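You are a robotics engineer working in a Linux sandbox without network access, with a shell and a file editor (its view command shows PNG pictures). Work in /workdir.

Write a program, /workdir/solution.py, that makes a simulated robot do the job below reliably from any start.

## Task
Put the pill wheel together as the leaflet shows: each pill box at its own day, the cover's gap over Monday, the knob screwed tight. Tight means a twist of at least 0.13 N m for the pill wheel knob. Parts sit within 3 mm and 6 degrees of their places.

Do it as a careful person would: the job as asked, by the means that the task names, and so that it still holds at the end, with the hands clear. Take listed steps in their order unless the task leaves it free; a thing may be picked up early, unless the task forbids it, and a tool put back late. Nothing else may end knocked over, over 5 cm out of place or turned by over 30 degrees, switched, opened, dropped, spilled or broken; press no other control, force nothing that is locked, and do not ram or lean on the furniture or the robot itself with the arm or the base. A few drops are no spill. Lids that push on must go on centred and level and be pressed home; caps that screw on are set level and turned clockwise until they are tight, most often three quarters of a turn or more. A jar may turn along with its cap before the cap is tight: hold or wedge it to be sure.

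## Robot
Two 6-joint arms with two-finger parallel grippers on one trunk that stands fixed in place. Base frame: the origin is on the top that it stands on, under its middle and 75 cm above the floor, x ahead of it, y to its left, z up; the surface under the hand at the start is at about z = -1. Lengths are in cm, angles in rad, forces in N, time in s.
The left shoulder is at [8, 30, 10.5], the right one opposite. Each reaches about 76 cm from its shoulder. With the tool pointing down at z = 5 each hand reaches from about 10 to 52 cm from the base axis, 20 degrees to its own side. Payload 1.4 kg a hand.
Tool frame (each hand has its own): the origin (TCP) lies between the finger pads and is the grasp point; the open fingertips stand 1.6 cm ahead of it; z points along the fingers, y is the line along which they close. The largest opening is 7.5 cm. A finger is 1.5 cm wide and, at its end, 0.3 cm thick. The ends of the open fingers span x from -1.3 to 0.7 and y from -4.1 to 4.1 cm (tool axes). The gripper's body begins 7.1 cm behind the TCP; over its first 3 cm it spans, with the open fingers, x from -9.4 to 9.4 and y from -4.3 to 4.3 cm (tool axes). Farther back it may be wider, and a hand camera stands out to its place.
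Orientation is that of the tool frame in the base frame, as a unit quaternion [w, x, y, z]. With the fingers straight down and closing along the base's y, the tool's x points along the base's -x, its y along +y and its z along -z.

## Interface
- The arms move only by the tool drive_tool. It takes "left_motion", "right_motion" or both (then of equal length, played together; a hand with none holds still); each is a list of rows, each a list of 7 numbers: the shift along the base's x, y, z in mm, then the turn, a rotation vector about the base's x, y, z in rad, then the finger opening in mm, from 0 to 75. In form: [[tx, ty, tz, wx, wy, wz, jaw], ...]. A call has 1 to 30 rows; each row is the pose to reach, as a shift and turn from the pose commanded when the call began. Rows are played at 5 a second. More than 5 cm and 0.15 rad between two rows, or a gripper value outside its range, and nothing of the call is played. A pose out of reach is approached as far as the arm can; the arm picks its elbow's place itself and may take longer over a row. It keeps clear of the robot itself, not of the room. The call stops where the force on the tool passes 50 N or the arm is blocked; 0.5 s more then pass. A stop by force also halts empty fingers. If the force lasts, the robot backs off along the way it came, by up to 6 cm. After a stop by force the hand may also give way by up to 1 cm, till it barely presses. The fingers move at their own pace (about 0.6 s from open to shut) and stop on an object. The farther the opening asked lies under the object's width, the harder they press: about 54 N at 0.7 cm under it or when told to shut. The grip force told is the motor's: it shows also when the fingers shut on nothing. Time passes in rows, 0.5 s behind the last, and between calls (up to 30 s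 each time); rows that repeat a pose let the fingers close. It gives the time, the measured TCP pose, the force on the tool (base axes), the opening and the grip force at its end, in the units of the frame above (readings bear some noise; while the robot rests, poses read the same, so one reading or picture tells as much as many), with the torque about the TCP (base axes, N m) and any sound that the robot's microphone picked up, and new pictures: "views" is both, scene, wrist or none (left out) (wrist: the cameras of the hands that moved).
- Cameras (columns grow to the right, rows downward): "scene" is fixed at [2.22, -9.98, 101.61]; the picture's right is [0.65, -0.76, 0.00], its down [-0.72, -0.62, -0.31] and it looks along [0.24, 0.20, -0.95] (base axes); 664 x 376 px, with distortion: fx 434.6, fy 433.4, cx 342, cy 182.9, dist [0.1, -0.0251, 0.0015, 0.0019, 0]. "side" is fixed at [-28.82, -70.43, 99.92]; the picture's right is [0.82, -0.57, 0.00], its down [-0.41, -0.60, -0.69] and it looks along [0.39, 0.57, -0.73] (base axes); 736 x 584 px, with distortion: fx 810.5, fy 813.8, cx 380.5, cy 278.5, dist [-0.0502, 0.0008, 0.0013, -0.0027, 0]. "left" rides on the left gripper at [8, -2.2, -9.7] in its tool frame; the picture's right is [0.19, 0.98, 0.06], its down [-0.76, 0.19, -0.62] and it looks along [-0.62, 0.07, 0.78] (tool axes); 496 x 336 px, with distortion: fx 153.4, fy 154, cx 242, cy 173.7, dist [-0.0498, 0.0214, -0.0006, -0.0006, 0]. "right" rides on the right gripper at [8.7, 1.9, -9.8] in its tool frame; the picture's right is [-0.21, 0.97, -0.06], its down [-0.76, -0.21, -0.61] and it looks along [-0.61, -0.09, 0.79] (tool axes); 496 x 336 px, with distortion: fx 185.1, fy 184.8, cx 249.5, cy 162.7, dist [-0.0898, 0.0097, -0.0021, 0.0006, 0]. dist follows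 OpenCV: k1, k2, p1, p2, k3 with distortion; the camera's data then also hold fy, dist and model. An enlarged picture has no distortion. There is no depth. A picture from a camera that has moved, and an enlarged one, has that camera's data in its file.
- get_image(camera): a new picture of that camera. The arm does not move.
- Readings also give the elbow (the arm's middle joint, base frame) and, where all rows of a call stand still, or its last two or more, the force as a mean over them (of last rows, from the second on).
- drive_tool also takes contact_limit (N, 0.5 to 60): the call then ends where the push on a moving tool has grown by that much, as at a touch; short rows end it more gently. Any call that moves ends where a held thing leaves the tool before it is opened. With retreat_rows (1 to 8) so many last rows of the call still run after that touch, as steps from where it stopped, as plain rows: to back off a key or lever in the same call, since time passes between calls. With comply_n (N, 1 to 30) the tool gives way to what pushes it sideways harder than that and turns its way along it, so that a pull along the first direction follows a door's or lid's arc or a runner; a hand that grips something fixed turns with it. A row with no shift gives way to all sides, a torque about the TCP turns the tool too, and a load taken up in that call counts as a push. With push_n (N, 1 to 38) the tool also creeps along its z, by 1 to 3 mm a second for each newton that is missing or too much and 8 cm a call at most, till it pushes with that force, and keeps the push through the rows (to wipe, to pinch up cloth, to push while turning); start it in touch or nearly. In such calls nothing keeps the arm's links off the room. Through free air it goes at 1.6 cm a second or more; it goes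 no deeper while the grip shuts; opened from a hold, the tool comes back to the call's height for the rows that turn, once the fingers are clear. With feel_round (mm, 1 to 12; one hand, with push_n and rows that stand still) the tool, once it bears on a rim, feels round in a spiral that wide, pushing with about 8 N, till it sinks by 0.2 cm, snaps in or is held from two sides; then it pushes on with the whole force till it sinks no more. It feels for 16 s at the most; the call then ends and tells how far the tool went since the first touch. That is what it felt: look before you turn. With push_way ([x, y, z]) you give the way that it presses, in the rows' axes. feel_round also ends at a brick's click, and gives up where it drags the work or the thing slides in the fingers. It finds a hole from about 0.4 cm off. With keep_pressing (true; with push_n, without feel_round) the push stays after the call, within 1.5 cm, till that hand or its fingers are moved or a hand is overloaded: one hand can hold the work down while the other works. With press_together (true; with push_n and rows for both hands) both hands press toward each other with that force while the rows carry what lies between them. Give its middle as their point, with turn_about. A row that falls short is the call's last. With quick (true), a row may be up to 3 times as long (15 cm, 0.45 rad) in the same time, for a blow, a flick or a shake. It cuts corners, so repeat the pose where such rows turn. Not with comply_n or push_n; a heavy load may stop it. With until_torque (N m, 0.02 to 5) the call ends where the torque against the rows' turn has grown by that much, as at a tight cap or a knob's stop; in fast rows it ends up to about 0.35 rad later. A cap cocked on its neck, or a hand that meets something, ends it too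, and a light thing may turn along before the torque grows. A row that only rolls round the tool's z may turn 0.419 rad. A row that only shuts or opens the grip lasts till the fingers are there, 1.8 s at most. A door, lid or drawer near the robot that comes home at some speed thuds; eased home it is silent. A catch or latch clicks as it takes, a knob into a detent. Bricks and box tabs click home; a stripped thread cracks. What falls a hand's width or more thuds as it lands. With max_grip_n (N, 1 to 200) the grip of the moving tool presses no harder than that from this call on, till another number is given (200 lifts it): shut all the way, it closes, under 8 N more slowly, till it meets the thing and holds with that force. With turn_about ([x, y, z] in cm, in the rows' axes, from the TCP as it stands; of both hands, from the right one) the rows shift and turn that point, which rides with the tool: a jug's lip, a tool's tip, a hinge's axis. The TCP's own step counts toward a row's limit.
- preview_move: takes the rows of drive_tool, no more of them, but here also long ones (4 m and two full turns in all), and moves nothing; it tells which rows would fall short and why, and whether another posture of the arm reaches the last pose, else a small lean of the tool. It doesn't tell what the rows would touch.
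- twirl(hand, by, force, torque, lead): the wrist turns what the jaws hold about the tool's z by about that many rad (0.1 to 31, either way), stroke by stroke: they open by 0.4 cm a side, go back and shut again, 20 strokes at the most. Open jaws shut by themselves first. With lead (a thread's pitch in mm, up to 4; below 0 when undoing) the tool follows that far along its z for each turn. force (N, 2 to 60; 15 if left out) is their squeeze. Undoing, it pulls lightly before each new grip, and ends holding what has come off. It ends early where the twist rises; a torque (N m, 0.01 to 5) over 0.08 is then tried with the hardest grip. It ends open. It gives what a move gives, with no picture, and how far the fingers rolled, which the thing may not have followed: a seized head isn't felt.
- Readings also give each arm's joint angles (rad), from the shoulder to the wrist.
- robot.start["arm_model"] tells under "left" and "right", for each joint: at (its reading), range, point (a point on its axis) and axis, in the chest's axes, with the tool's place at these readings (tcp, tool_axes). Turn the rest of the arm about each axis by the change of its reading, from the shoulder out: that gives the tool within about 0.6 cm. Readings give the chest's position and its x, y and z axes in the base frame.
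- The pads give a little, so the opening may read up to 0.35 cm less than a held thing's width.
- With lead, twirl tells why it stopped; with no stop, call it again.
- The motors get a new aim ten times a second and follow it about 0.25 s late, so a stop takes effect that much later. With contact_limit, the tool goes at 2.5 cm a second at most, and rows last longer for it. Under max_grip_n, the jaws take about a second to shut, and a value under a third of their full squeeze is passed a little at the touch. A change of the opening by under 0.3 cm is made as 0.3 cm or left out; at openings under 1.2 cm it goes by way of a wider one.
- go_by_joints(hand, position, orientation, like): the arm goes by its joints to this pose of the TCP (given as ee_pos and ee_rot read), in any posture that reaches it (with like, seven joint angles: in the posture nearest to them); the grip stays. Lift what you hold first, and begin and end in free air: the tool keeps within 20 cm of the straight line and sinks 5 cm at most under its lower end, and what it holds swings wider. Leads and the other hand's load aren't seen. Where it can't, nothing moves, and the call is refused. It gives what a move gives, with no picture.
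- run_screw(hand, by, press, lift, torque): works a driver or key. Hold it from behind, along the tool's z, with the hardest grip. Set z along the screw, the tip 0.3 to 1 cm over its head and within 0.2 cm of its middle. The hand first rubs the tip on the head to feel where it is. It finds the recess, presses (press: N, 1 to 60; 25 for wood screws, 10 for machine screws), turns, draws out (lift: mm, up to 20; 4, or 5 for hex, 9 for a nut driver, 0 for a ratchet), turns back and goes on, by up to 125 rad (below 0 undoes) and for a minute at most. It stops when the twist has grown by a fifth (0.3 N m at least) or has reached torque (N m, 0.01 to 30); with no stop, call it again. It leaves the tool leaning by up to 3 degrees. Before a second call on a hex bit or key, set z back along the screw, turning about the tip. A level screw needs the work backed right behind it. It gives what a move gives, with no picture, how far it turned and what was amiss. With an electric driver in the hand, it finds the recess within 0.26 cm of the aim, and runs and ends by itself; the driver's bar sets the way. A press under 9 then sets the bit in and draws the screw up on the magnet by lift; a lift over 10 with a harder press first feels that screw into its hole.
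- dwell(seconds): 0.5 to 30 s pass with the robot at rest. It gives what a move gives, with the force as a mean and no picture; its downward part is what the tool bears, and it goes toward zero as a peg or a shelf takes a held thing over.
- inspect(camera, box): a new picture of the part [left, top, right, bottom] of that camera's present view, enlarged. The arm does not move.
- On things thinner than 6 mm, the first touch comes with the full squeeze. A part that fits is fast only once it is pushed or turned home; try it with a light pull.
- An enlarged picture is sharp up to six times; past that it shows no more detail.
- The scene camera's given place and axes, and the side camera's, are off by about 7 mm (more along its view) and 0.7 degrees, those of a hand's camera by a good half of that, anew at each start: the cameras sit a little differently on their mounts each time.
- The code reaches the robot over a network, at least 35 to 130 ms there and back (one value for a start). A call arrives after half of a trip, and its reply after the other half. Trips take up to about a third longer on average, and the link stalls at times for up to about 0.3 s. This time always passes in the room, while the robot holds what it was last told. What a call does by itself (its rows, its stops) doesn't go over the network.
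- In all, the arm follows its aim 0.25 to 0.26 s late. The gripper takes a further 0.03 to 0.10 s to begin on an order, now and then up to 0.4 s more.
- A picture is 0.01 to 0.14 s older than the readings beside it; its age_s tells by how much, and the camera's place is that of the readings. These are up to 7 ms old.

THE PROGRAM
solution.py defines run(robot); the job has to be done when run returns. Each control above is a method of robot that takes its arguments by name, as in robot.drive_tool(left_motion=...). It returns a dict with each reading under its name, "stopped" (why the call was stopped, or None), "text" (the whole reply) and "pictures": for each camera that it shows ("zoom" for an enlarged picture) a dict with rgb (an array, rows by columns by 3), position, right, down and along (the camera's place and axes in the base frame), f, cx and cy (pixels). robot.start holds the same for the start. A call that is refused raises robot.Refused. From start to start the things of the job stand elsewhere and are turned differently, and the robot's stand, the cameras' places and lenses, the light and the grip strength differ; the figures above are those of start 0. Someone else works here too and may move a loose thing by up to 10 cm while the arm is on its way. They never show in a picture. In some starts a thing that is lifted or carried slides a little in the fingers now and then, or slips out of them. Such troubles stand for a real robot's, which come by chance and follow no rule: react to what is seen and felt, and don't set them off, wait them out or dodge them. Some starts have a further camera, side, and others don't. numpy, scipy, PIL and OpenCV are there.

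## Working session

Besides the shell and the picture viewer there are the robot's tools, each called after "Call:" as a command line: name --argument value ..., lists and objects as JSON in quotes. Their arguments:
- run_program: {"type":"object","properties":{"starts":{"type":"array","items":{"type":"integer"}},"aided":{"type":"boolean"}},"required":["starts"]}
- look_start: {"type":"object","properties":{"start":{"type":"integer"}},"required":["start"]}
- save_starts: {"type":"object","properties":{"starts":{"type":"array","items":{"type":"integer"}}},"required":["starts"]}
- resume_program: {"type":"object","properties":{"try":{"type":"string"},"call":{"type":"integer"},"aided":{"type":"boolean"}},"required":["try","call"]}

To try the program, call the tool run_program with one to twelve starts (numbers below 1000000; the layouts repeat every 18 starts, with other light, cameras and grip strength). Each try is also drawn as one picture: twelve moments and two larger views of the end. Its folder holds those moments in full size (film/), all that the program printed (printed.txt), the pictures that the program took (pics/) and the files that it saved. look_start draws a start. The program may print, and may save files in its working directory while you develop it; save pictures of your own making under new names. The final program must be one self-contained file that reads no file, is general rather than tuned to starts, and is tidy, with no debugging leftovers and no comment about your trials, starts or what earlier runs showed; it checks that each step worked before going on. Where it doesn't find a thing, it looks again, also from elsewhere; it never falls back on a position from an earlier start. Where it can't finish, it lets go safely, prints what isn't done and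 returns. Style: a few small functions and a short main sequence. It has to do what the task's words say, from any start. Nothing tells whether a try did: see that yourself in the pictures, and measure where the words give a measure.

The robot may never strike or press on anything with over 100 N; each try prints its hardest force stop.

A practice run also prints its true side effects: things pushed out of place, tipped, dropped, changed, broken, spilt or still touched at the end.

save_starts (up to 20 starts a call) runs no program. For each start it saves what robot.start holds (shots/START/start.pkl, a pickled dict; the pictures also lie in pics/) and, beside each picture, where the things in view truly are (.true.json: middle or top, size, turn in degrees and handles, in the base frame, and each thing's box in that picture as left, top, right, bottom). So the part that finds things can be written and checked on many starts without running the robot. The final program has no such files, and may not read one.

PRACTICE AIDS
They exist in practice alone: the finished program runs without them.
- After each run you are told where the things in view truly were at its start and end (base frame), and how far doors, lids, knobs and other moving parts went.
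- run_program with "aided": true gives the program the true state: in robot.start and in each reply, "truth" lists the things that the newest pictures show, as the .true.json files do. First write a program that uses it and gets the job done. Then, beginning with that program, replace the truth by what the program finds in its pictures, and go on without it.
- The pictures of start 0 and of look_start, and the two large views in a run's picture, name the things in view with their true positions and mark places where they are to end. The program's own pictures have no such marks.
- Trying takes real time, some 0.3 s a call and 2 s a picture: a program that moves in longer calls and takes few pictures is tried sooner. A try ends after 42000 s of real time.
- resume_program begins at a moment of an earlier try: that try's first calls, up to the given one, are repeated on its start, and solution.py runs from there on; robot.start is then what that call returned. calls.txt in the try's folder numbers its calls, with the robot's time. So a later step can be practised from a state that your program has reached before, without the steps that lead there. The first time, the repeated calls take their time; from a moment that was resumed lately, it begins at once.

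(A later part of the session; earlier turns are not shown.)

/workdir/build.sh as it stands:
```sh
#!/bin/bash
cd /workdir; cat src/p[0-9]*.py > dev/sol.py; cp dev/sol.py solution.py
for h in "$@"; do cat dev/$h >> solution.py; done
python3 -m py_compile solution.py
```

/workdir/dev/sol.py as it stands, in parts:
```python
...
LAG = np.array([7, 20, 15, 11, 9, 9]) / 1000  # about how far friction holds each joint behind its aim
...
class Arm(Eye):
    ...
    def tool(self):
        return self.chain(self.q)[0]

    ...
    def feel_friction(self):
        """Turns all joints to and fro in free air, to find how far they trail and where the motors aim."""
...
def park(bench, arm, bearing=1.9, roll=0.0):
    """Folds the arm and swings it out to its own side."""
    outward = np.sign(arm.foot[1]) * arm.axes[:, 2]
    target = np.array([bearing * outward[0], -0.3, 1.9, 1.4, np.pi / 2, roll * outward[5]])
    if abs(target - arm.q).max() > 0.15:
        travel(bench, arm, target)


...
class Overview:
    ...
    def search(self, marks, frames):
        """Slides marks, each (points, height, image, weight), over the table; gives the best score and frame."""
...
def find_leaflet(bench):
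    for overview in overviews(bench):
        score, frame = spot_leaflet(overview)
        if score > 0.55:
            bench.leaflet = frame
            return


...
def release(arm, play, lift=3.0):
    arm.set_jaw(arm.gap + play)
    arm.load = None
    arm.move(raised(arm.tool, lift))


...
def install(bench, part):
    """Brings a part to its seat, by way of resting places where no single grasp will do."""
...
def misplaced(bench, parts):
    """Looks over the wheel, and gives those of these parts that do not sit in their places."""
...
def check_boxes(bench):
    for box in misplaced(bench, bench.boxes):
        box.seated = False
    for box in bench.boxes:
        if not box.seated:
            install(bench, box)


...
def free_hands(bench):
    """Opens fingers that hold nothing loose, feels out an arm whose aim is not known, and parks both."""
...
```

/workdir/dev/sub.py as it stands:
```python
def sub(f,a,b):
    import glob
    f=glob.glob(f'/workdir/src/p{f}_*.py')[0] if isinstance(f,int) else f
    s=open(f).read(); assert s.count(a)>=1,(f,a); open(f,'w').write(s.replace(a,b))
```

Call:
run_program --starts '[336]'

```text
start 336: the program ran to its end; ended at 41 s after 22 calls; force stops 0; side effects: none; picture: runs/047_start336/film.png
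truly, at the start (base frame, cm): pill wheel base middle [34.5, -0.1, 3.0], turned -160.0 degrees; monday pill box middle [17.9, 16.8, 0.7], turned -169.0 degrees; tuesday pill box middle [37.8, 13.7, 0.7], turned 82.0 degrees; wednesday pill box middle [46.3, 23.1, 0.7], turned 81.0 degrees; thursday pill box middle [28.1, 16.5, 0.7], turned 148.0 degrees; friday pill box middle [45.0, -32.3, 0.7], turned 110.0 degrees; saturday pill box middle [21.5, 34.5, 0.7], turned 16.0 degrees; sunday pill box middle [17.4, -19.7, 0.7], turned 42.0 degrees; pill wheel cover middle [26.5, -36.5, -0.1], turned 61.0 degrees; pill wheel knob middle [25.4, -18.4, 0.2], turned 128.0 degrees; pill wheel leaflet middle [58.3, -5.4, 13.4], turned -83.0 degrees; medicine box middle [67.4, -37.1, 0.3], turned -135.0 degrees; coaster middle [61.1, 54.1, -0.6], turned -12.0 degrees; medicine box middle [72.1, -52.4, 0.4], turned -145.0 degrees
truly, at the end (base frame, cm): pill wheel base middle [34.5, -0.1, 3.0], turned -160.0 degrees; monday pill box middle [17.9, 16.8, 0.7], turned -169.0 degrees; tuesday pill box middle [37.8, 13.7, 0.7], turned 82.0 degrees; wednesday pill box middle [46.3, 23.1, 0.7], turned 81.0 degrees; thursday pill box middle [28.1, 16.5, 0.7], turned 148.0 degrees; friday pill box middle [45.0, -32.3, 0.7], turned 110.0 degrees; saturday pill box middle [21.5, 34.5, 0.7], turned 16.0 degrees; sunday pill box middle [17.4, -19.7, 0.7], turned 42.0 degrees; pill wheel cover middle [26.5, -36.5, -0.1], turned 61.0 degrees; pill wheel knob middle [25.4, -18.4, 0.2], turned 128.0 degrees; pill wheel leaflet middle [58.3, -5.4, 13.4], turned -83.0 degrees
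before ['short by 138.0 cm and 0.0 rad; n', 'short by 108.9 cm and 0.0 rad; n', 'short by 149.9 cm and 0.0 rad; n']
lead (8.3 18.8 14.0 11.2 12.8 12.0) [19.18, 29.78, 13.51]
the right arm was stopped: stopped in row 1 (right hand): the force on the tool changed by as much as was asked; the commanded pose now lies on the row's line, as far along as the tool got
after ['short by 136.0 cm and 0.0 rad; n', 'short by 109.6 cm and 0.0 rad; n', 'short by 149.6 cm and 0.0 rad; n']
[19.21, 29.78, 13.53]
lead (5.5 4.0 -10.1 10.2 3.9 -1.9)
lead (11.4 25.7 29.6 19.5 25.9 19.8)
lead (0.3 8.6 -13.7 10.5 6.9 -7.6)
lead (10.4 28.1 22.7 26.4 29.5 12.7)
```

```bash
cd /workdir && cp -r src /tmp/src_047 && PYTHONPATH=dev:$PYTHONPATH python3 - <<'EOF'
from sub import sub
sub(3,"self.aim, self.aim_known, self.jaw = self.q, False, 7.5","self.aim, self.jaw = self.q, 7.5")
sub(3,"self.aim, self.aim_known = self.reading, False","self.aim = self.reading")
sub(3,"""        error = np.mean(leads, 0) - self.lag.mean(0)
        self.aim, self.lag, self.aim_known = self.aim - error, leads - error, True""",
"""        error = np.mean(leads, 0)
        self.aim, self.lag = self.aim - error, leads - error""")
sub(3,'''        """Turns all joints to and fro in free air, to find how far they trail and where the motors aim."""
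        start, leads = self.q, []
''','''        """Turns all joints to and fro in free air, to find how far they trail and where the motors aim.

        A stop of either arm shifts the aims of both.
        """
        start, leads, self.lag = self.q, [], np.array([-LAG, LAG])
''')
sub(7,'''def free_hands(bench):
    """Opens fingers that hold nothing loose, feels out an arm whose aim is not known, and parks both."""
    for arm in bench.arms:
        if arm.jaw == 0 and (arm.load is None or arm.gap < 1):
            release(arm, 1.4)
    for arm in sorted(bench.arms, key=lambda arm: not arm.aim_known):
        if not arm.aim_known:
            park(bench, arm, 0)
            arm.feel_friction()
        park(bench, arm)
''','''def free_hands(bench, bearing=ASIDE):
    """Opens fingers that hold nothing loose, and parks both arms, the foremost first."""
    for arm in sorted(bench.arms, key=lambda arm: -arm.tool[0, 3]):
        if arm.jaw == 0 and (arm.load is None or arm.gap < 1):
            release(arm, 1.4)
        park(bench, arm, bearing)
''')
sub(7,'''    free_hands(bench)
    find_leaflet(bench)
''','''    free_hands(bench, 0)
    for arm in bench.arms:
        arm.feel_friction()
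    find_leaflet(bench)
''')
sub(4,"def park(bench, arm, bearing=1.9, roll=0.0):","def park(bench, arm, bearing=ASIDE, roll=0.0):")
sub(4,"SLIDE = 1.5 ","ASIDE = 1.9  # the bearing of a parked arm\nSLIDE = 1.5 ")
sub(5,"in (1.9, 0), (2.5, 0)","in (ASIDE, 0), (2.5, 0)")
EOF
grep -n aim_known src/*.py dev/*.py | grep -v sol.py | head; cat dev/lows.py; python3 dev/lows.py 046 | tail -5
```

```text
dev/e3.py:6:    b.arms[0].aim_known=False
dev/e4.py:6:    b.arms[1].aim_known=False
import re,glob,sys,numpy as np
tot=0;first=0;n1=0
for run in sorted(r for g in sys.argv[1:] for r in glob.glob(f'/workdir/runs/{g}_*')):
    out=[];new=True
    for l in open(run+'/log.txt'):
        if 'PLAN' in l: new=True
        m=re.match(r'\[(\d+).*LOWER (\w+) \((.*?)\) \((.*?)\)',l)
        if m:
            v=np.array(m[4].split(),float); tot+=1
            if new: n1+=1; first+=float(m[3])>3
            new=False
            if np.hypot(*v[:2])>4 or np.hypot(*v[3:5])>5: out.append(f'{m[1]}{m[2]} {np.hypot(*v[:2]):.0f}mm {np.hypot(*v[3:5]):.0f}d')
    if out: print(run[-12:],*out[:6],sep=' | ')
print(tot,n1,first)
046_start332 | 364Sat 5mm 1d
046_start336 | 159Mon 8mm 8d | 400Tue 5mm 1d | 479Wed 21mm 18d | 511Wed 18mm 16d | 542Wed 18mm 14d | 573Wed 17mm 15d
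046_start338 | 471kno 6mm 1d
046_start340 | 437Fri 8mm 1d
187 116 80
```

```bash
cd /workdir && PYTHONPATH=dev:$PYTHONPATH python3 - <<'EOF'
from sub import sub
sub(7,'''def check_boxes(bench):
    for box in misplaced(bench, bench.boxes):
        box.seated = False
    for box in bench.boxes:
        if not box.seated:
            install(bench, box)
''','''def reseat(bench, parts):
    for part in misplaced(bench, parts):
        part.seated = False
    for part in parts:
        if not part.seated:
            install(bench, part)
''')
sub(7,'''             "checking the boxes": check_boxes,
             "putting the cover on": partial(install, part=bench.cover),
''','''             "checking the boxes": partial(reseat, parts=bench.boxes),
             "putting the cover on": partial(install, part=bench.cover),
             "checking the cover": partial(reseat, parts=[bench.cover]),
''')
sub(7,'''"checking the cover": check_cover,''','''"checking that the cover has stayed": check_cover,''')
EOF
cat dev/smoke.sh; bash dev/smoke.sh 2>&1 | tail -5; ./build.sh dbg.py
```

```text
cd /workdir; OMP_NUM_THREADS=1 OPENBLAS_NUM_THREADS=1 timeout 200 python3 dev/fake.py 2>&1 | tail -8;  grep -v "see [lrs]\|  wheel\|picked\|INSERTED\|SEATED" /tmp/fk/log.txt | cut -c1-160 | tail -${1:-5}
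    n=key[:-7];a=s.a[n];r=np.array(rows);assert len(r)<=30
                 ~~~^^^
KeyError: 'contac'

[11 30s] END real 3
```

```bash
cd /workdir && bash dev/smoke.sh 2>&1 | tail -8; ./build.sh dbg.py
```

```text
Looking again: the left arm was stopped: test.
Looking again: the right arm was stopped: test.
The pill wheel is put together.
[442 551s] STROKE gap 3.3783241166572124 False (0.50) False
[451 564s] STROKE gap 3.3783241166572124 False (0.50) False
[460 577s] STROKE gap 3.3783241166572124 True (0.50) True
[468 593s] MISPLACED [] (0.0 0.0 -0.0 -0.0 0.0 0.0)
[470 600s] END real 61
```

Call:
run_program --starts '[336,332,341,342,343,344,345,346,347,348,349,350]'

```text
start 336: the program ran to its end; ended at 1340 s after 832 calls; force stops 0; side effects: none; picture: runs/048_start336/film.png
truly, at the start (base frame, cm): pill wheel base middle [34.5, -0.1, 3.0], turned -160.0 degrees; monday pill box middle [17.9, 16.8, 0.7], turned -169.0 degrees; tuesday pill box middle [37.8, 13.7, 0.7], turned 82.0 degrees; wednesday pill box middle [46.3, 23.1, 0.7], turned 81.0 degrees; thursday pill box middle [28.1, 16.5, 0.7], turned 148.0 degrees; friday pill box middle [45.0, -32.3, 0.7], turned 110.0 degrees; saturday pill box middle [21.5, 34.5, 0.7], turned 16.0 degrees; sunday pill box middle [17.4, -19.7, 0.7], turned 42.0 degrees; pill wheel cover middle [26.5, -36.5, -0.1], turned 61.0 degrees; pill wheel knob middle [25.4, -18.4, 0.2], turned 128.0 degrees; pill wheel leaflet middle [58.3, -5.4, 13.4], turned -83.0 degrees; medicine box middle [67.4, -37.1, 0.3], turned -135.0 degrees; coaster middle [61.1, 54.1, -0.6], turned -12.0 degrees; medicine box middle [72.1, -52.4, 0.4], turned -145.0 degrees
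truly, at the end (base frame, cm): pill wheel base middle [34.5, 0.0, 3.0], turned -161.0 degrees; monday pill box middle [33.0, 4.4, 2.4], turned 109.0 degrees; tuesday pill box middle [37.0, 4.0, 2.4], turned 58.0 degrees; wednesday pill box middle [39.2, 0.5, 2.4], turned 7.0 degrees; thursday pill box middle [37.9, -3.4, 2.4], turned -46.0 degrees; friday pill box middle [34.0, -4.8, 2.4], turned -97.0 degrees; saturday pill box middle [30.5, -2.6, 2.4], turned -148.0 degrees; sunday pill box middle [30.0, 1.5, 2.4], turned 159.0 degrees; pill wheel cover middle [34.7, -0.4, 5.0], turned 109.0 degrees; pill wheel knob middle [34.5, 0.0, 6.9], turned 51.0 degrees
Looking again: the Tuesday box is nowhere in sight.
The pill wheel is put together.

start 332: the program ran to its end; ended at 1407 s after 842 calls; force stops 0; side effects: none; picture: runs/048_start332/film.png
truly, at the start (base frame, cm): pill wheel base middle [30.9, -11.6, 3.6], turned -170.0 degrees; monday pill box middle [9.0, 9.9, 1.4], turned 9.0 degrees; tuesday pill box middle [38.8, 28.6, 1.4], turned -141.0 degrees; wednesday pill box middle [16.5, -26.2, 1.4], turned 166.0 degrees; thursday pill box middle [24.0, -28.5, 1.4], turned 138.0 degrees; friday pill box middle [41.1, -36.3, 1.4], turned 117.0 degrees; saturday pill box middle [29.1, 3.4, 1.4], turned -179.0 degrees; sunday pill box middle [25.2, 14.0, 1.4], turned -145.0 degrees; pill wheel cover middle [13.7, -46.8, 0.6], turned 43.0 degrees; pill wheel knob middle [17.6, 6.2, 0.8], turned 130.0 degrees; pill wheel leaflet middle [55.8, -13.5, 12.7], turned -95.0 degrees; coaster middle [59.6, 41.3, 0.0], turned -35.0 degrees; medicine box middle [62.0, -51.3, 1.1], turned -55.0 degrees; medicine box middle [60.1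, -67.5, 1.0], turned -62.0 degrees
truly, at the end (base frame, cm): pill wheel base middle [30.5, -11.0, 3.6], turned -173.0 degrees; monday pill box middle [30.0, -6.3, 3.1], turned 97.0 degrees; tuesday pill box middle [33.8, -7.6, 3.1], turned 46.0 degrees; wednesday pill box middle [35.2, -11.4, 3.1], turned -5.0 degrees; thursday pill box middle [33.1, -15.0, 3.1], turned -57.0 degrees; friday pill box middle [29.1, -15.4, 3.1], turned -108.0 degrees; saturday pill box middle [26.2, -12.6, 3.1], turned -160.0 degrees; sunday pill box middle [26.6, -8.6, 3.1], turned 149.0 degrees; pill wheel cover middle [30.6, -11.4, 5.6], turned 99.0 degrees; pill wheel knob middle [30.5, -11.0, 7.5], turned 15.0 degrees
Looking again: the right arm was stopped: right hand out of reach, approached as far as the arm can.
The pill wheel is put together.

start 341: the program ran to its end; ended at 1136 s after 685 calls; force stops 0; side effects: none; picture: runs/048_start341/film.png
truly, at the start (base frame, cm): pill wheel base middle [35.4, -19.0, 3.5], turned -110.0 degrees; monday pill box middle [36.6, -43.5, 1.1], turned -98.0 degrees; tuesday pill box middle [36.1, 2.8, 1.1], turned -160.0 degrees; wednesday pill box middle [39.5, 15.1, 1.1], turned 57.0 degrees; thursday pill box middle [19.3, -36.6, 1.1], turned 10.0 degrees; friday pill box middle [32.5, -33.3, 1.1], turned 119.0 degrees; saturday pill box middle [24.3, 14.9, 1.1], turned 50.0 degrees; sunday pill box middle [23.0, 25.0, 1.1], turned -55.0 degrees; pill wheel cover middle [18.4, -52.0, 0.3], turned 64.0 degrees; pill wheel knob middle [19.4, -0.7, 0.5], turned -179.0 degrees; pill wheel leaflet middle [59.4, -23.6, 13.3], turned -97.0 degrees; coaster middle [64.4, 25.0, -0.4], turned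 -76.0 degrees; medicine box middle [54.8, -58.0, 0.7], turned -74.0 degrees
truly, at the end (base frame, cm): pill wheel base middle [35.4, -18.7, 3.5], turned -111.0 degrees; monday pill box middle [30.7, -16.8, 2.9], turned 159.0 degrees; tuesday pill box middle [33.8, -13.9, 2.9], turned 107.0 degrees; wednesday pill box middle [38.2, -14.4, 2.9], turned 56.0 degrees; thursday pill box middle [40.4, -18.3, 2.9], turned 4.0 degrees; friday pill box middle [38.8, -22.4, 2.9], turned -47.0 degrees; saturday pill box middle [34.7, -23.7, 2.9], turned -98.0 degrees; sunday pill box middle [31.0, -21.3, 2.9], turned -150.0 degrees; pill wheel cover middle [35.7, -18.8, 5.6], turned 159.0 degrees; pill wheel knob middle [35.4, -18.7, 7.6], turned 154.0 degrees
The pill wheel is put together.

start 342: the program ran to its end; ended at 1376 s after 890 calls; force stops 0; side effects: none; picture: runs/048_start342/film.png
truly, at the start (base frame, cm): pill wheel base middle [32.7, 3.6, 3.3], turned -101.0 degrees; monday pill box middle [40.6, -26.4, 0.8], turned -79.0 degrees; tuesday pill box middle [27.9, 34.9, 0.8], turned 93.0 degrees; wednesday pill box middle [37.7, 24.2, 0.8], turned 167.0 degrees; thursday pill box middle [22.4, 27.0, 0.8], turned 61.0 degrees; friday pill box middle [20.3, 37.4, 0.8], turned -176.0 degrees; saturday pill box middle [29.1, -11.7, 0.8], turned 0.0 degrees; sunday pill box middle [38.6, -12.8, 0.8], turned -42.0 degrees; pill wheel cover middle [24.2, -27.3, -0.1], turned -92.0 degrees; pill wheel knob middle [39.1, 30.3, 0.2], turned -140.0 degrees; medicine box middle [66.5, -31.3, 0.3], turned -44.0 degrees; pill wheel leaflet middle [59.9, 5.7, 13.0], turned -100.0 degrees; coaster middle [66.0, 55.0, -0.7],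 turned -84.0 degrees; medicine box middle [71.1, -49.6, 0.2], turned -59.0 degrees
truly, at the end (base frame, cm): pill wheel base middle [32.9, 3.8, 3.3], turned -101.0 degrees; monday pill box middle [27.8, 4.7, 2.7], turned 169.0 degrees; tuesday pill box middle [30.5, 8.3, 2.7], turned 118.0 degrees; wednesday pill box middle [34.9, 8.5, 2.7], turned 66.0 degrees; thursday pill box middle [37.9, 5.1, 2.7], turned 15.0 degrees; friday pill box middle [37.0, 0.7, 2.7], turned -36.0 degrees; saturday pill box middle [33.0, -1.3, 2.7], turned -88.0 degrees; sunday pill box middle [29.0, 0.4, 2.7], turned -140.0 degrees; pill wheel cover middle [33.2, 3.7, 5.4], turned 169.0 degrees; pill wheel knob middle [32.9, 3.8, 7.5], turned 90.0 degrees
Looking again: the right arm was stopped: stopped in row 6 (right hand): the held thing left the tool; the commanded pose is now the measured one.
Looking again: the Friday box does not go into its seat.
The pill wheel is put together.

start 343: the program ran to its end; ended at 1524 s after 1018 calls; force stops 0; side effects: none; picture: runs/048_start343/film.png
truly, at the start (base frame, cm): pill wheel base middle [41.2, 19.2, 2.9], turned -66.0 degrees; monday pill box middle [43.4, 38.0, 0.6], turned 2.0 degrees; tuesday pill box middle [37.7, 3.9, 0.6], turned 167.0 degrees; wednesday pill box middle [20.5, 3.1, 0.6], turned -153.0 degrees; thursday pill box middle [49.4, 34.2, 0.6], turned -98.0 degrees; friday pill box middle [20.3, 39.0, 0.6], turned -125.0 degrees; saturday pill box middle [38.7, -13.7, 0.6], turned -79.0 degrees; sunday pill box middle [35.6, 37.8, 0.6], turned 89.0 degrees; pill wheel cover middle [24.5, -18.2, -0.2], turned 42.0 degrees; pill wheel knob middle [32.1, 43.3, 0.1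], turned -21.0 degrees; medicine box middle [62.5, -21.7, 0.2], turned -78.0 degrees; pill wheel leaflet middle [65.8, 15.5, 13.0], turned -94.0 degrees; medicine box middle [68.6, -44.3, 0.2], turned -140.0 degrees; coaster middle [62.9, 62.9, -0.7], turned -62.0 degrees
truly, at the end (base frame, cm): pill wheel base middle [41.9, 19.9, 2.9], turned -70.0 degrees; monday pill box middle [37.5, 18.3, 2.3], turned -160.0 degrees; tuesday pill box middle [37.9, 22.4, 2.3], turned 148.0 degrees; wednesday pill box middle [41.3, 24.6, 2.3], turned 97.0 degrees; thursday pill box middle [45.2, 23.3, 2.3], turned 46.0 degrees; friday pill box middle [46.5, 19.4, 2.3], turned -6.0 degrees; saturday pill box middle [44.5, 16.0, 2.3], turned -57.0 degrees; sunday pill box middle [40.4, 15.4, 2.3], turned -108.0 degrees; pill wheel cover middle [42.2, 20.0, 4.8], turned -161.0 degrees; pill wheel knob middle [41.9, 19.9, 6.7], turned -75.0 degrees
Looking again: the Thursday box has slid in the fingers.
The pill wheel is put together.

start 344: the program ran to its end; ended at 1357 s after 857 calls; force stops 0; side effects: none; picture: runs/048_start344/film.png
truly, at the start (base frame, cm): pill wheel base middle [35.7, -12.1, 3.4], turned -79.0 degrees; monday pill box middle [40.1, 26.0, 1.1], turned 50.0 degrees; tuesday pill box middle [44.2, -33.5, 1.1], turned 83.0 degrees; wednesday pill box middle [37.8, 5.0, 1.1], turned -178.0 degrees; thursday pill box middle [32.8, -28.9, 1.1], turned 132.0 degrees; friday pill box middle [20.7, 14.7, 1.1], turned -138.0 degrees; saturday pill box middle [43.5, 14.3, 1.1], turned 170.0 degrees; sunday pill box middle [22.3, -30.2, 1.1], turned -161.0 degrees; pill wheel cover middle [21.7, -42.8, 0.3], turned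 26.0 degrees; pill wheel knob middle [17.0, -0.7, 0.6], turned -145.0 degrees; pill wheel leaflet middle [62.0, -21.1, 13.2], turned -88.0 degrees; coaster middle [66.6, 33.9, -0.2], turned 150.0 degrees; medicine box middle [67.2, -53.7, 0.6], turned -81.0 degrees
truly, at the end (base frame, cm): pill wheel base middle [35.6, -12.0, 3.4], turned -81.0 degrees; monday pill box middle [30.9, -12.7, 2.9], turned -171.0 degrees; tuesday pill box middle [32.1, -8.7, 2.9], turned 138.0 degrees; wednesday pill box middle [35.9, -7.2, 2.9], turned 86.0 degrees; thursday pill box middle [39.5, -9.3, 2.9], turned 35.0 degrees; friday pill box middle [40.2, -13.3, 2.9], turned -17.0 degrees; saturday pill box middle [37.5, -16.4, 2.9], turned -68.0 degrees; sunday pill box middle [33.3, -16.1, 2.9], turned -119.0 degrees; pill wheel cover middle [36.0, -11.9, 5.4], turned -170.0 degrees; pill wheel knob middle [35.6, -12.0, 7.3], turned 81.0 degrees
Looking again: the left arm was stopped: stopped in row 1 (left hand): the held thing left the tool; the commanded pose is now the measured one.
The pill wheel is put together.

start 345: the program ran to its end; ended at 1643 s after 1011 calls; force stops 0; side effects: none; picture: runs/048_start345/film.png
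truly, at the start (base frame, cm): 
truly, at the end (base frame, cm): pill wheel base middle [30.8, -8.8, 3.7], turned -93.0 degrees; monday pill box middle [26.2, -8.5, 3.2], turned 177.0 degrees; tuesday pill box middle [28.1, -4.9, 3.2], turned 126.0 degrees; wednesday pill box middle [32.1, -4.2, 3.2], turned 74.0 degrees; thursday pill box middle [35.2, -6.9, 3.2], turned 23.0 degrees; friday pill box middle [35.0, -11.0, 3.2], turned -29.0 degrees; saturday pill box middle [31.7, -13.4, 3.2], turned -80.0 degrees; sunday pill box middle [27.8, -12.2, 3.2], turned -132.0 degrees; pill wheel cover middle [31.2, -8.7, 5.7], turned 178.0 degrees; pill wheel knob middle [30.8, -8.8, 7.6], turned -50.0 degrees
Looking again: the right arm was stopped: right hand out of reach, approached as far as the arm can.
Looking again: the Sunday box does not go into its seat.
Looking again: the right arm was stopped: right hand out of reach, approached as far as the arm can.
The pill wheel is put together.

start 346: the program ran to its end; ended at 1192 s after 731 calls; force stops 0; side effects: none; picture: runs/048_start346/film.png
truly, at the start (base frame, cm): pill wheel base middle [34.5, -10.3, 3.4], turned -111.0 degrees; monday pill box middle [23.8, -27.0, 1.1], turned 9.0 degrees; tuesday pill box middle [36.5, -29.5, 1.1], turned -41.0 degrees; wednesday pill box middle [26.6, 8.7, 1.1], turned 88.0 degrees; thursday pill box middle [12.7, 19.8, 1.1], turned -147.0 degrees; friday pill box middle [41.8, -38.8, 1.1], turned 90.0 degrees; saturday pill box middle [36.2, 6.7, 1.1], turned -2.0 degrees; sunday pill box middle [27.7, 17.3, 1.1], turned 129.0 degrees; pill wheel cover middle [22.3, -43.5, 0.3], turned 55.0 degrees; pill wheel knob middle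 [37.7, 14.6, 0.5], turned 167.0 degrees; pill wheel leaflet middle [62.0, -20.6, 13.0], turned -91.0 degrees; coaster middle [63.7, 32.9, -0.3], turned -98.0 degrees; medicine box middle [67.4, -54.1, 0.6], turned -48.0 degrees; medicine box middle [58.6, -66.3, 0.6], turned -137.0 degrees
truly, at the end (base frame, cm): pill wheel base middle [34.2, -9.8, 3.4], turned -113.0 degrees; monday pill box middle [29.8, -7.9, 2.9], turned 157.0 degrees; tuesday pill box middle [32.9, -5.1, 2.9], turned 106.0 degrees; wednesday pill box middle [37.0, -5.9, 2.9], turned 54.0 degrees; thursday pill box middle [39.0, -9.6, 2.9], turned 2.0 degrees; friday pill box middle [37.4, -13.4, 2.9], turned -48.0 degrees; saturday pill box middle [33.3, -14.6, 2.9], turned -100.0 degrees; sunday pill box middle [30.0, -12.1, 2.9], turned -152.0 degrees; pill wheel cover middle [34.5, -9.9, 5.5], turned 158.0 degrees; pill wheel knob middle [34.2, -9.8, 7.4], turned 52.0 degrees
The pill wheel is put together.

start 347: the program ran to its end; ended at 1105 s after 718 calls; force stops 0; side effects: none; picture: runs/048_start347/film.png
truly, at the start (base frame, cm): pill wheel base middle [36.9, -20.7, 4.2], turned 142.0 degrees; monday pill box middle [18.0, 14.6, 1.7], turned -16.0 degrees; tuesday pill box middle [12.1, -13.8, 1.7], turned 42.0 degrees; wednesday pill box middle [25.6, -2.8, 1.7], turned -137.0 degrees; thursday pill box middle [55.1, -21.2, 1.7], turned -21.0 degrees; friday pill box middle [12.2, 1.7, 1.7], turned -42.0 degrees; saturday pill box middle [23.5, -11.0, 1.7], turned 174.0 degrees; sunday pill box middle [33.9, -42.5, 1.7], turned 47.0 degrees; pill wheel cover middle [41.5, -58.3, 0.8], turned 87.0 degrees; pill wheel knob middle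 [48.3, -32.1, 1.1], turned -114.0 degrees; coaster middle [35.1, 30.6, 0.1], turned 5.0 degrees; pill wheel leaflet middle [65.9, -11.8, 12.2], turned -50.0 degrees; medicine box middle [82.1, -36.6, 1.0], turned -23.0 degrees
truly, at the end (base frame, cm): pill wheel base middle [36.8, -20.4, 4.2], turned 142.0 degrees; monday pill box middle [40.1, -16.2, 3.6], turned 52.0 degrees; tuesday pill box middle [42.1, -20.4, 3.6], turned 1.0 degrees; wednesday pill box middle [40.1, -24.6, 3.6], turned -51.0 degrees; thursday pill box middle [35.6, -25.6, 3.6], turned -102.0 degrees; friday pill box middle [32.0, -22.8, 3.6], turned -154.0 degrees; saturday pill box middle [32.0, -18.1, 3.6], turned 155.0 degrees; sunday pill box middle [35.6, -15.3, 3.6], turned 103.0 degrees; pill wheel cover middle [36.6, -20.7, 6.5], turned 52.0 degrees; pill wheel knob middle [36.8, -20.4, 8.6], turned 165.0 degrees; coaster middle [35.1, 30.6, 0.1], turned 5.0 degrees
The pill wheel is put together.

start 348: the program ran to its end; ended at 1422 s after 947 calls; force stops 0; side effects: none; picture: runs/048_start348/film.png
truly, at the start (base frame, cm): pill wheel base middle [34.4, 25.5, 3.8], turned 9.0 degrees; monday pill box middle [44.8, 42.8, 1.5], turned 32.0 degrees; tuesday pill box middle [25.8, 52.0, 1.5], turned -171.0 degrees; wednesday pill box middle [34.6, -8.7, 1.5], turned 91.0 degrees; thursday pill box middle [36.0, 68.7, 1.5], turned -69.0 degrees; friday pill box middle [48.0, 16.1, 1.5], turned 130.0 degrees; saturday pill box middle [34.5, 2.1, 1.5], turned -20.0 degrees; sunday pill box middle [25.8, 41.4, 1.5], turned -154.0 degrees; pill wheel cover middle [16.0, 0.4, 0.7], turned -2.0 degrees; pill wheel knob middle [52.6, 54.1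, 0.9], turned -94.0 degrees; medicine box middle [67.6, -24.1, 1.1], turned -127.0 degrees; pill wheel leaflet middle [66.7, 13.3, 13.5], turned -91.0 degrees; medicine box middle [67.2, -37.7, 1.2], turned -109.0 degrees
truly, at the end (base frame, cm): pill wheel base middle [34.4, 25.7, 3.8], turned 9.0 degrees; monday pill box middle [35.1, 21.0, 3.2], turned -82.0 degrees; tuesday pill box middle [31.2, 22.2, 3.2], turned -133.0 degrees; wednesday pill box middle [29.7, 26.0, 3.2], turned 176.0 degrees; thursday pill box middle [31.7, 29.6, 3.2], turned 124.0 degrees; friday pill box middle [35.8, 30.2, 3.2], turned 72.0 degrees; saturday pill box middle [38.8, 27.4, 3.2], turned 22.0 degrees; sunday pill box middle [38.5, 23.3, 3.2], turned -30.0 degrees; pill wheel cover middle [34.3, 26.0, 5.7], turned -81.0 degrees; pill wheel knob middle [34.4, 25.7, 7.6], turned 15.0 degrees
Looking again: the Wednesday box has slid in the fingers.
Looking again: the Wednesday box has slid in the fingers.
The pill wheel is put together.

start 349: the program ran to its end; ended at 1205 s after 732 calls; force stops 0; side effects: none; picture: runs/048_start349/film.png
truly, at the start (base frame, cm): pill wheel base middle [30.3, -0.3, 3.1], turned 168.0 degrees; monday pill box middle [37.5, 18.7, 0.8], turned 149.0 degrees; tuesday pill box middle [37.4, 32.0, 0.8], turned -155.0 degrees; wednesday pill box middle [47.8, -25.0, 0.8], turned 96.0 degrees; thursday pill box middle [24.1, 24.8, 0.8], turned 180.0 degrees; friday pill box middle [44.7, -16.7, 0.8], turned 174.0 degrees; saturday pill box middle [27.1, 14.3, 0.8], turned -176.0 degrees; sunday pill box middle [14.5, -11.1, 0.8], turned -165.0 degrees; pill wheel cover middle [25.9, -33.7, 0.0],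 turned 20.0 degrees; pill wheel knob middle [16.2, 34.9, 0.2], turned -141.0 degrees; pill wheel leaflet middle [56.7, 14.3, 11.5], turned -73.0 degrees; medicine box middle [65.0, -37.9, 0.3], turned -50.0 degrees; coaster middle [62.9, 45.9, -0.6], turned -52.0 degrees; medicine box middle [65.2, -51.3, 0.4], turned -150.0 degrees
truly, at the end (base frame, cm): pill wheel base middle [30.7, -0.1, 3.1], turned 165.0 degrees; monday pill box middle [31.9, 4.5, 2.5], turned 75.0 degrees; tuesday pill box middle [35.1, 1.7, 2.5], turned 24.0 degrees; wednesday pill box middle [34.9, -2.3, 2.5], turned -28.0 degrees; thursday pill box middle [31.5, -4.9, 2.5], turned -79.0 degrees; friday pill box middle [27.5, -3.8, 2.5], turned -131.0 degrees; saturday pill box middle [25.9, 0.0, 2.5], turned 178.0 degrees; sunday pill box middle [27.8, 3.7, 2.5], turned 127.0 degrees; pill wheel cover middle [30.6, -0.5, 5.1], turned 76.0 degrees; pill wheel knob middle [30.7, -0.1, 7.0], turned -134.0 degrees
Looking again: the left arm was stopped: left hand out of reach, approached as far as the arm can.
Looking again: the left arm was stopped: left hand out of reach, approached as far as the arm can.
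The pill wheel is put together.

start 350: the program ran to its end; ended at 1338 s after 818 calls; force stops 0; side effects: none; picture: runs/048_start350/film.png
truly, at the start (base frame, cm): pill wheel base middle [30.9, -11.6, 3.6], turned -170.0 degrees; monday pill box middle [9.0, 9.9, 1.4], turned 9.0 degrees; tuesday pill box middle [38.8, 28.6, 1.4], turned -141.0 degrees; wednesday pill box middle [16.5, -26.2, 1.4], turned 166.0 degrees; thursday pill box middle [24.0, -28.5, 1.4], turned 138.0 degrees; friday pill box middle [41.1, -36.3, 1.4], turned 117.0 degrees; saturday pill box middle [29.1, 3.4, 1.4], turned -179.0 degrees; sunday pill box middle [25.2, 14.0, 1.4], turned -145.0 degrees; pill wheel cover middle [13.7, -46.8, 0.6], turned 43.0 degrees; pill wheel knob middle [17.6, 6.2, 0.8], turned 130.0 degrees; pill wheel leaflet middle [55.8, -13.5, 12.7], turned -95.0 degrees; coaster middle [59.6, 41.3, 0.0], turned -35.0 degrees; medicine box middle [62.0, -51.3, 1.1], turned -55.0 degrees; medicine box middle [60.1, -67.5, 1.0], turned -62.0 degrees
truly, at the end (base frame, cm): pill wheel base middle [30.4, -11.0, 3.6], turned -172.0 degrees; monday pill box middle [29.8, -6.4, 3.1], turned 98.0 degrees; tuesday pill box middle [33.6, -7.7, 3.1], turned 46.0 degrees; wednesday pill box middle [35.1, -11.4, 3.1], turned -6.0 degrees; thursday pill box middle [33.0, -14.9, 3.1], turned -56.0 degrees; friday pill box middle [28.9, -15.5, 3.1], turned -108.0 degrees; saturday pill box middle [26.1, -12.7, 3.1], turned -159.0 degrees; sunday pill box middle [26.4, -8.7, 3.1], turned 149.0 degrees; pill wheel cover middle [30.5, -11.4, 5.6], turned 98.0 degrees; pill wheel knob middle [30.4, -11.0, 7.5], turned 15.0 degrees
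Looking again: the right arm was stopped: right hand out of reach, approached as far as the arm can.
The pill wheel is put together.
```

```bash
cd /workdir && for s in 332 345 349 350 342 336; do echo == $s; grep -B3 -E "SETBACK" runs/048_start$s/log.txt | grep -v preview_move | cut -c1-220; done; python3 dev/lows.py 048; grep -h "STROKE.*True$" runs/048*/log.txt | cut -c1-120; grep -h "heard" runs/048*/log.txt | cut -c1-100
```

```text
== 332
[6 13s] friction right (-8 -8 -18 -15 -13 -9 8 8 18 15 13 9)
[11 22s]   wheel 0.95 d (2.3 -1.2 -7.9 -0.1 0.1 3.1)
[14 29s] mount left 0.97 (2.2 -4.5 4.1 0.0 -0.0 -0.1)
[15 29s] SETBACK see_wheel the wheel is not where it was share 0.19
[16 29s] SETBACK see_wheel the wheel is not where it was share 0.23
[17 29s] SETBACK see_wheel the wheel is not where it was share 0.17
[18 29s] SETBACK see_wheel the wheel is not where it was share 0.13
[19 29s] SETBACK see_wheel the wheel is not where it was share 0.15
== 345
[19 37s]   wheel 0.93 d (-2.4 -2.5 3.0 0.1 0.4 0.1)
[21 41s]   wheel 0.95 d (2.9 4.0 -3.3 -0.2 -0.4 0.2)
[26 58s] mount right 0.97 (4.8 3.8 -6.9 -0.0 -0.0 0.1)
[27 58s] SETBACK see_wheel the wheel is not where it was share 0.36
[28 58s] SETBACK see_wheel the wheel is not where it was share 0.09
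[29 58s] SETBACK see_wheel the wheel is not where it was share 0.27
--
[297 506s]   see r Fri 0.90 d (-6.4 -1.5 -5.1 -0.9 -0.5 0.5) z (-0.51)
[299 508s]   see r Fri 0.82 d (0.2 0.5 0.3 -0.2 0.4 -0.1) z (-0.48)
[300 509s] !! drive_tool None ["right hand out of reach, approached as far as the arm can: row 3 (row 3: the arm would meet the robot's body; short by 0.5 cm and 0.0 rad)"]
[300 509s] SETBACK pick the right arm was stopped: right hand out of reach, approached as far as the arm can share 0.82
--
[587 925s]   wheel 0.91 d (-1.1 -0.9 -0.2 -0.0 -0.0 -0.2) load (-1.0 4.7 12.3 0.8 0.3 0.2)
[592 931s]   wheel 0.90 d (-0.1 -0.1 -1.0 0.1 0.1 -0.0) load (-0.1 5.2 7.1 0.4 0.3 0.1)
[592 931s] LOWER Sun (-0.4) (-0.1 5.2 7.1 0.4 0.3 0.1) aim (-0.8 2.5) cam (1 -12 7) L (35)
[593 933s] SETBACK insert the Sunday box does not go into its seat share 0.90
== 349
[369 564s] PLAN knob left from (16.2 34.2 -0.4) lean (20) w (3.1) to (30.2 -0.7 8.0) True
[373 582s] !! drive_tool None ["left hand out of reach, approached as far as the arm can: row 10 (row 10: the arm would meet the robot's body; short by 1.1 cm and 0.052 rad)"]
[373 582s] SETBACK install the left arm was stopped: left hand out of reach, approached as far as the arm can share 0.92
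== 350
[6 13s] friction right (-6 -11 -16 -16 -11 -7 6 11 16 16 11 7)
[11 22s]   wheel 0.94 d (-0.1 -1.7 3.4 -0.4 -0.2 -2.5)
[14 30s] mount left 0.99 (4.1 0.3 -1.7 -0.0 -0.0 0.1)
[15 30s] SETBACK see_wheel the wheel is not where it was share 0.25
[16 30s] SETBACK see_wheel the wheel is not where it was share 0.26
[17 30s] SETBACK see_wheel the wheel is not where it was share 0.18
[18 30s] SETBACK see_wheel the wheel is not where it was share 0.13
[19 30s] SETBACK see_wheel the wheel is not where it was share 0.16
--
[24 40s]   wheel 0.94 d (-8.7 3.5 4.1 -0.2 0.8 -0.1)
[26 44s]   wheel 0.93 d (8.9 2.2 -4.5 0.1 -0.8 0.3)
[31 61s] mount right 1.00 (-2.2 -1.5 2.1 0.0 -0.0 -0.0)
[32 61s] SETBACK see_wheel the wheel is not where it was share 0.37
== 342
[57 108s]   see r Mon 1.00 d (-0.1 0.2 0.0 0.6 0.3 0.0) z (0.23)
[57 108s]   picked gap 4.28 grip 16.3 hold (-0.9 0.2 -0.4 -0.5 0.1 -0.1)
[58 111s] !! drive_tool stopped in row 6 (right hand): the held thing left the tool; the commanded pose is now the measured one ['stopped in row 6 (right hand): the held thing left the tool; the commanded pose is now the
[58 111s] SETBACK set_down the right arm was stopped: stopped in row 6 (right hand): the held thing left the tool; the commanded pose is now the measured one share 1.00
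--
[360 508s]   wheel 0.87 d (-0.4 0.8 0.0 0.1 0.1 -0.1) load (1.1 -1.5 12.4 0.0 -0.6 -0.1)
[363 512s]   wheel 0.83 d (0.5 0.2 -1.2 0.0 -0.0 0.1) load (-0.7 -1.3 7.5 0.1 0.3 -0.1)
[363 512s] LOWER Fri (-0.1) (-0.7 -1.3 7.5 0.1 0.3 -0.1) aim (-0.6 -0.8) cam (2 -8 12) L (28)
[364 513s] SETBACK insert the Friday box does not go into its seat share 0.83
== 336
[102 150s]   NOT SEEN l Tue 0.08
[103 150s]   NOT SEEN l Tue 0.08
[103 150s] SURVEY wheel (34.4 0.7) (-158.9) dia (17.91) Tu? We(45.7 23.6 81.6) Th(27.8 16.8 148.4) Fr(45.3 -31.2 111.2) Sa(21.0 34.4 16.8) Su(17.7 -19.2 42.6) co(27.1 -35.4 61.7) kn(25.7 -17.8 16.9)
[103 150s] SETBACK plan the Tuesday box is nowhere in sight share 0.06
048_start345 | 499Sun 5mm 0d | 534Sun 5mm 1d | 557Sun 6mm 1d | 592Sun 5mm 0d
048_start348 | 458Fri 2mm 5d
150 113 97
[823 1364s] STROKE gap 2.88 True (0.81) True
[822 1311s] STROKE gap 2.94 True (0.20 0.22 0.52) True
[676 1113s] STROKE gap 3.09 True (0.10 0.10 0.09 0.09 0.16 0.18 0.25 0.86) True
[880 1347s] STROKE gap 3.19 True (0.02 0.07 0.05 0.05 0.09 0.13 0.12 0.57) True
[1008 1497s] STROKE gap 2.84 True (0.10 0.05 0.08 0.05 0.10 0.18 0.25 0.77) True
[847 1331s] STROKE gap 2.9 True (0.22 0.93) True
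[992 1598s] STROKE gap 2.87 True (0.08 0.10 0.09 0.13 0.17 0.58) True
[721 1166s] STROKE gap 3.06 True (0.26 0.63) True
[709 1081s] STROKE gap 3.25 True (0.15 0.60) True
[937 1397s] STROKE gap 2.86 True (0.09 0.11 0.15 0.20 0.35) True
[713 1158s] STROKE gap 2.94 True (0.07 0.07 0.13 0.11 0.14 0.91) True
[799 1294s] STROKE gap 2.9 True (0.67) True
```

```bash
cd /workdir && grep -n "TIGHT =" src/*.py; for s in 348 332 343 350; do echo == $s; grep "STROKE" runs/048_start$s/log.txt | tail -6 | cut -c1-120; done; python3 - <<'EOF'
import re,glob,numpy as np
fin=[];mx=[]
for run in sorted(glob.glob('/workdir/runs/0[34]*')):
    try: L=[l for l in open(run+'/log.txt') if 'STROKE' in l]
    except: continue
    if not L or not L[-1].strip().endswith('True'): continue
    tw=[float(x) for l in L for x in re.search(r'\((.*?)\)',l)[1].split()]
    if len(tw)<10: continue
    fin.append((round(tw[-1]-np.median(tw),2),run[-12:])); mx.append((round(max(tw[:-4])-np.median(tw),2),run[-12:]))
print(len(fin),sorted(fin)[:12],sorted(fin)[-4:]);print(sorted(mx)[-10:])
EOF
```

```text
src/p1_shapes.py:30:TIGHT = 0.22  # N m of twist beyond that of the free thread; 0.13 are asked for
== 348
[861 1280s] STROKE gap 2.86 True (0.08 0.08 0.08 0.07 0.07 0.07 0.05 0.06 0.04) False
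[877 1305s] STROKE gap 2.86 True (0.11 0.06 0.08 0.06 0.07 0.08 0.07 0.06 0.07) False
[893 1330s] STROKE gap 2.86 True (0.05 0.09 0.10 0.07 0.10 0.04 0.11 0.06 0.08) False
[909 1354s] STROKE gap 2.86 True (0.12 0.13 0.11 0.08 0.08 0.05 0.05 0.06 0.06) False
[925 1379s] STROKE gap 2.86 True (0.08 0.03 0.12 0.12 0.08 0.09 0.09 0.05 0.07) False
[937 1397s] STROKE gap 2.86 True (0.09 0.11 0.15 0.20 0.35) True
== 332
[751 1253s] STROKE gap 2.85 True (0.09 0.06 0.08 0.08 0.11 0.04 0.05 0.07 0.09) False
[767 1277s] STROKE gap 2.85 True (0.12 0.09 0.09 0.08 0.08 0.08 0.12 0.04 0.08) False
[783 1302s] STROKE gap 2.85 True (0.09 0.10 0.08 0.10 0.05 0.08 0.05 0.09 0.07) False
[799 1326s] STROKE gap 2.85 True (0.08 0.04 0.06 0.05 0.07 0.08 0.09 0.12 0.09) False
[815 1350s] STROKE gap 2.85 True (0.09 0.09 0.08 0.07 0.09 0.06 0.13 0.23 0.25) False
[823 1364s] STROKE gap 2.88 True (0.81) True
== 343
[929 1376s] STROKE gap 2.83 True (0.09 0.07 0.04 0.08 0.06 0.08 0.06 0.09 0.04) False
[945 1400s] STROKE gap 2.83 True (0.12 0.09 0.07 0.03 0.07 0.03 0.10 0.06 0.02) False
[961 1425s] STROKE gap 2.84 True (0.09 0.08 0.09 0.08 0.10 0.06 0.11 0.08 0.05) False
[977 1450s] STROKE gap 2.84 True (0.07 0.07 0.12 0.04 0.06 0.07 0.06 0.06 0.04) False
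[993 1474s] STROKE gap 2.83 True (0.09 0.06 0.08 0.03 0.06 0.08 0.04 0.09 0.06) False
[1008 1497s] STROKE gap 2.84 True (0.10 0.05 0.08 0.05 0.10 0.18 0.25 0.77) True
== 350
[727 1182s] STROKE gap 2.85 True (0.08 0.07 0.11 0.09 0.08 0.08 0.07 0.10 0.04) False
[743 1207s] STROKE gap 2.85 True (0.07 0.08 0.09 0.07 0.08 0.07 0.08 0.04 0.05) False
[759 1231s] STROKE gap 2.85 True (0.09 0.06 0.10 0.06 0.05 0.11 0.05 0.07 0.01) False
[775 1256s] STROKE gap 2.85 True (0.07 0.04 0.06 0.09 0.04 0.08 0.07 0.09 0.04) False
[791 1280s] STROKE gap 2.85 True (0.04 0.05 0.06 0.08 0.09 0.07 0.09 0.11 0.13) False
[799 1294s] STROKE gap 2.9 True (0.67) True
60 [(np.float64(0.24), '039_start303'), (np.float64(0.27), '048_start348'), (np.float64(0.28), '039_start301'), (np.float64(0.29), '/030_start15'), (np.float64(0.29), '039_start300'), (np.float64(0.3), '041_start137'), (np.float64(0.3), '041_start310'), (np.float64(0.3), '041_start316'), (np.float64(0.31), '030_start112'), (np.float64(0.32), '046_start337'), (np.float64(0.33), '039_start304'), (np.float64(0.33), '046_start330')] [(np.float64(0.81), '039_start308'), (np.float64(0.84), '048_start349'), (np.float64(0.86), '048_start344'), (np.float64(0.89), '046_start338')]
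[(np.float64(0.06), '046_start332'), (np.float64(0.06), '046_start333'), (np.float64(0.06), '048_start344'), (np.float64(0.06), '048_start349'), (np.float64(0.07), '041_start137'), (np.float64(0.07), '041_start306'), (np.float64(0.07), '041_start315'), (np.float64(0.07), '046_start335'), (np.float64(0.07), '048_start347'), (np.float64(0.34), '030_start116')]
```

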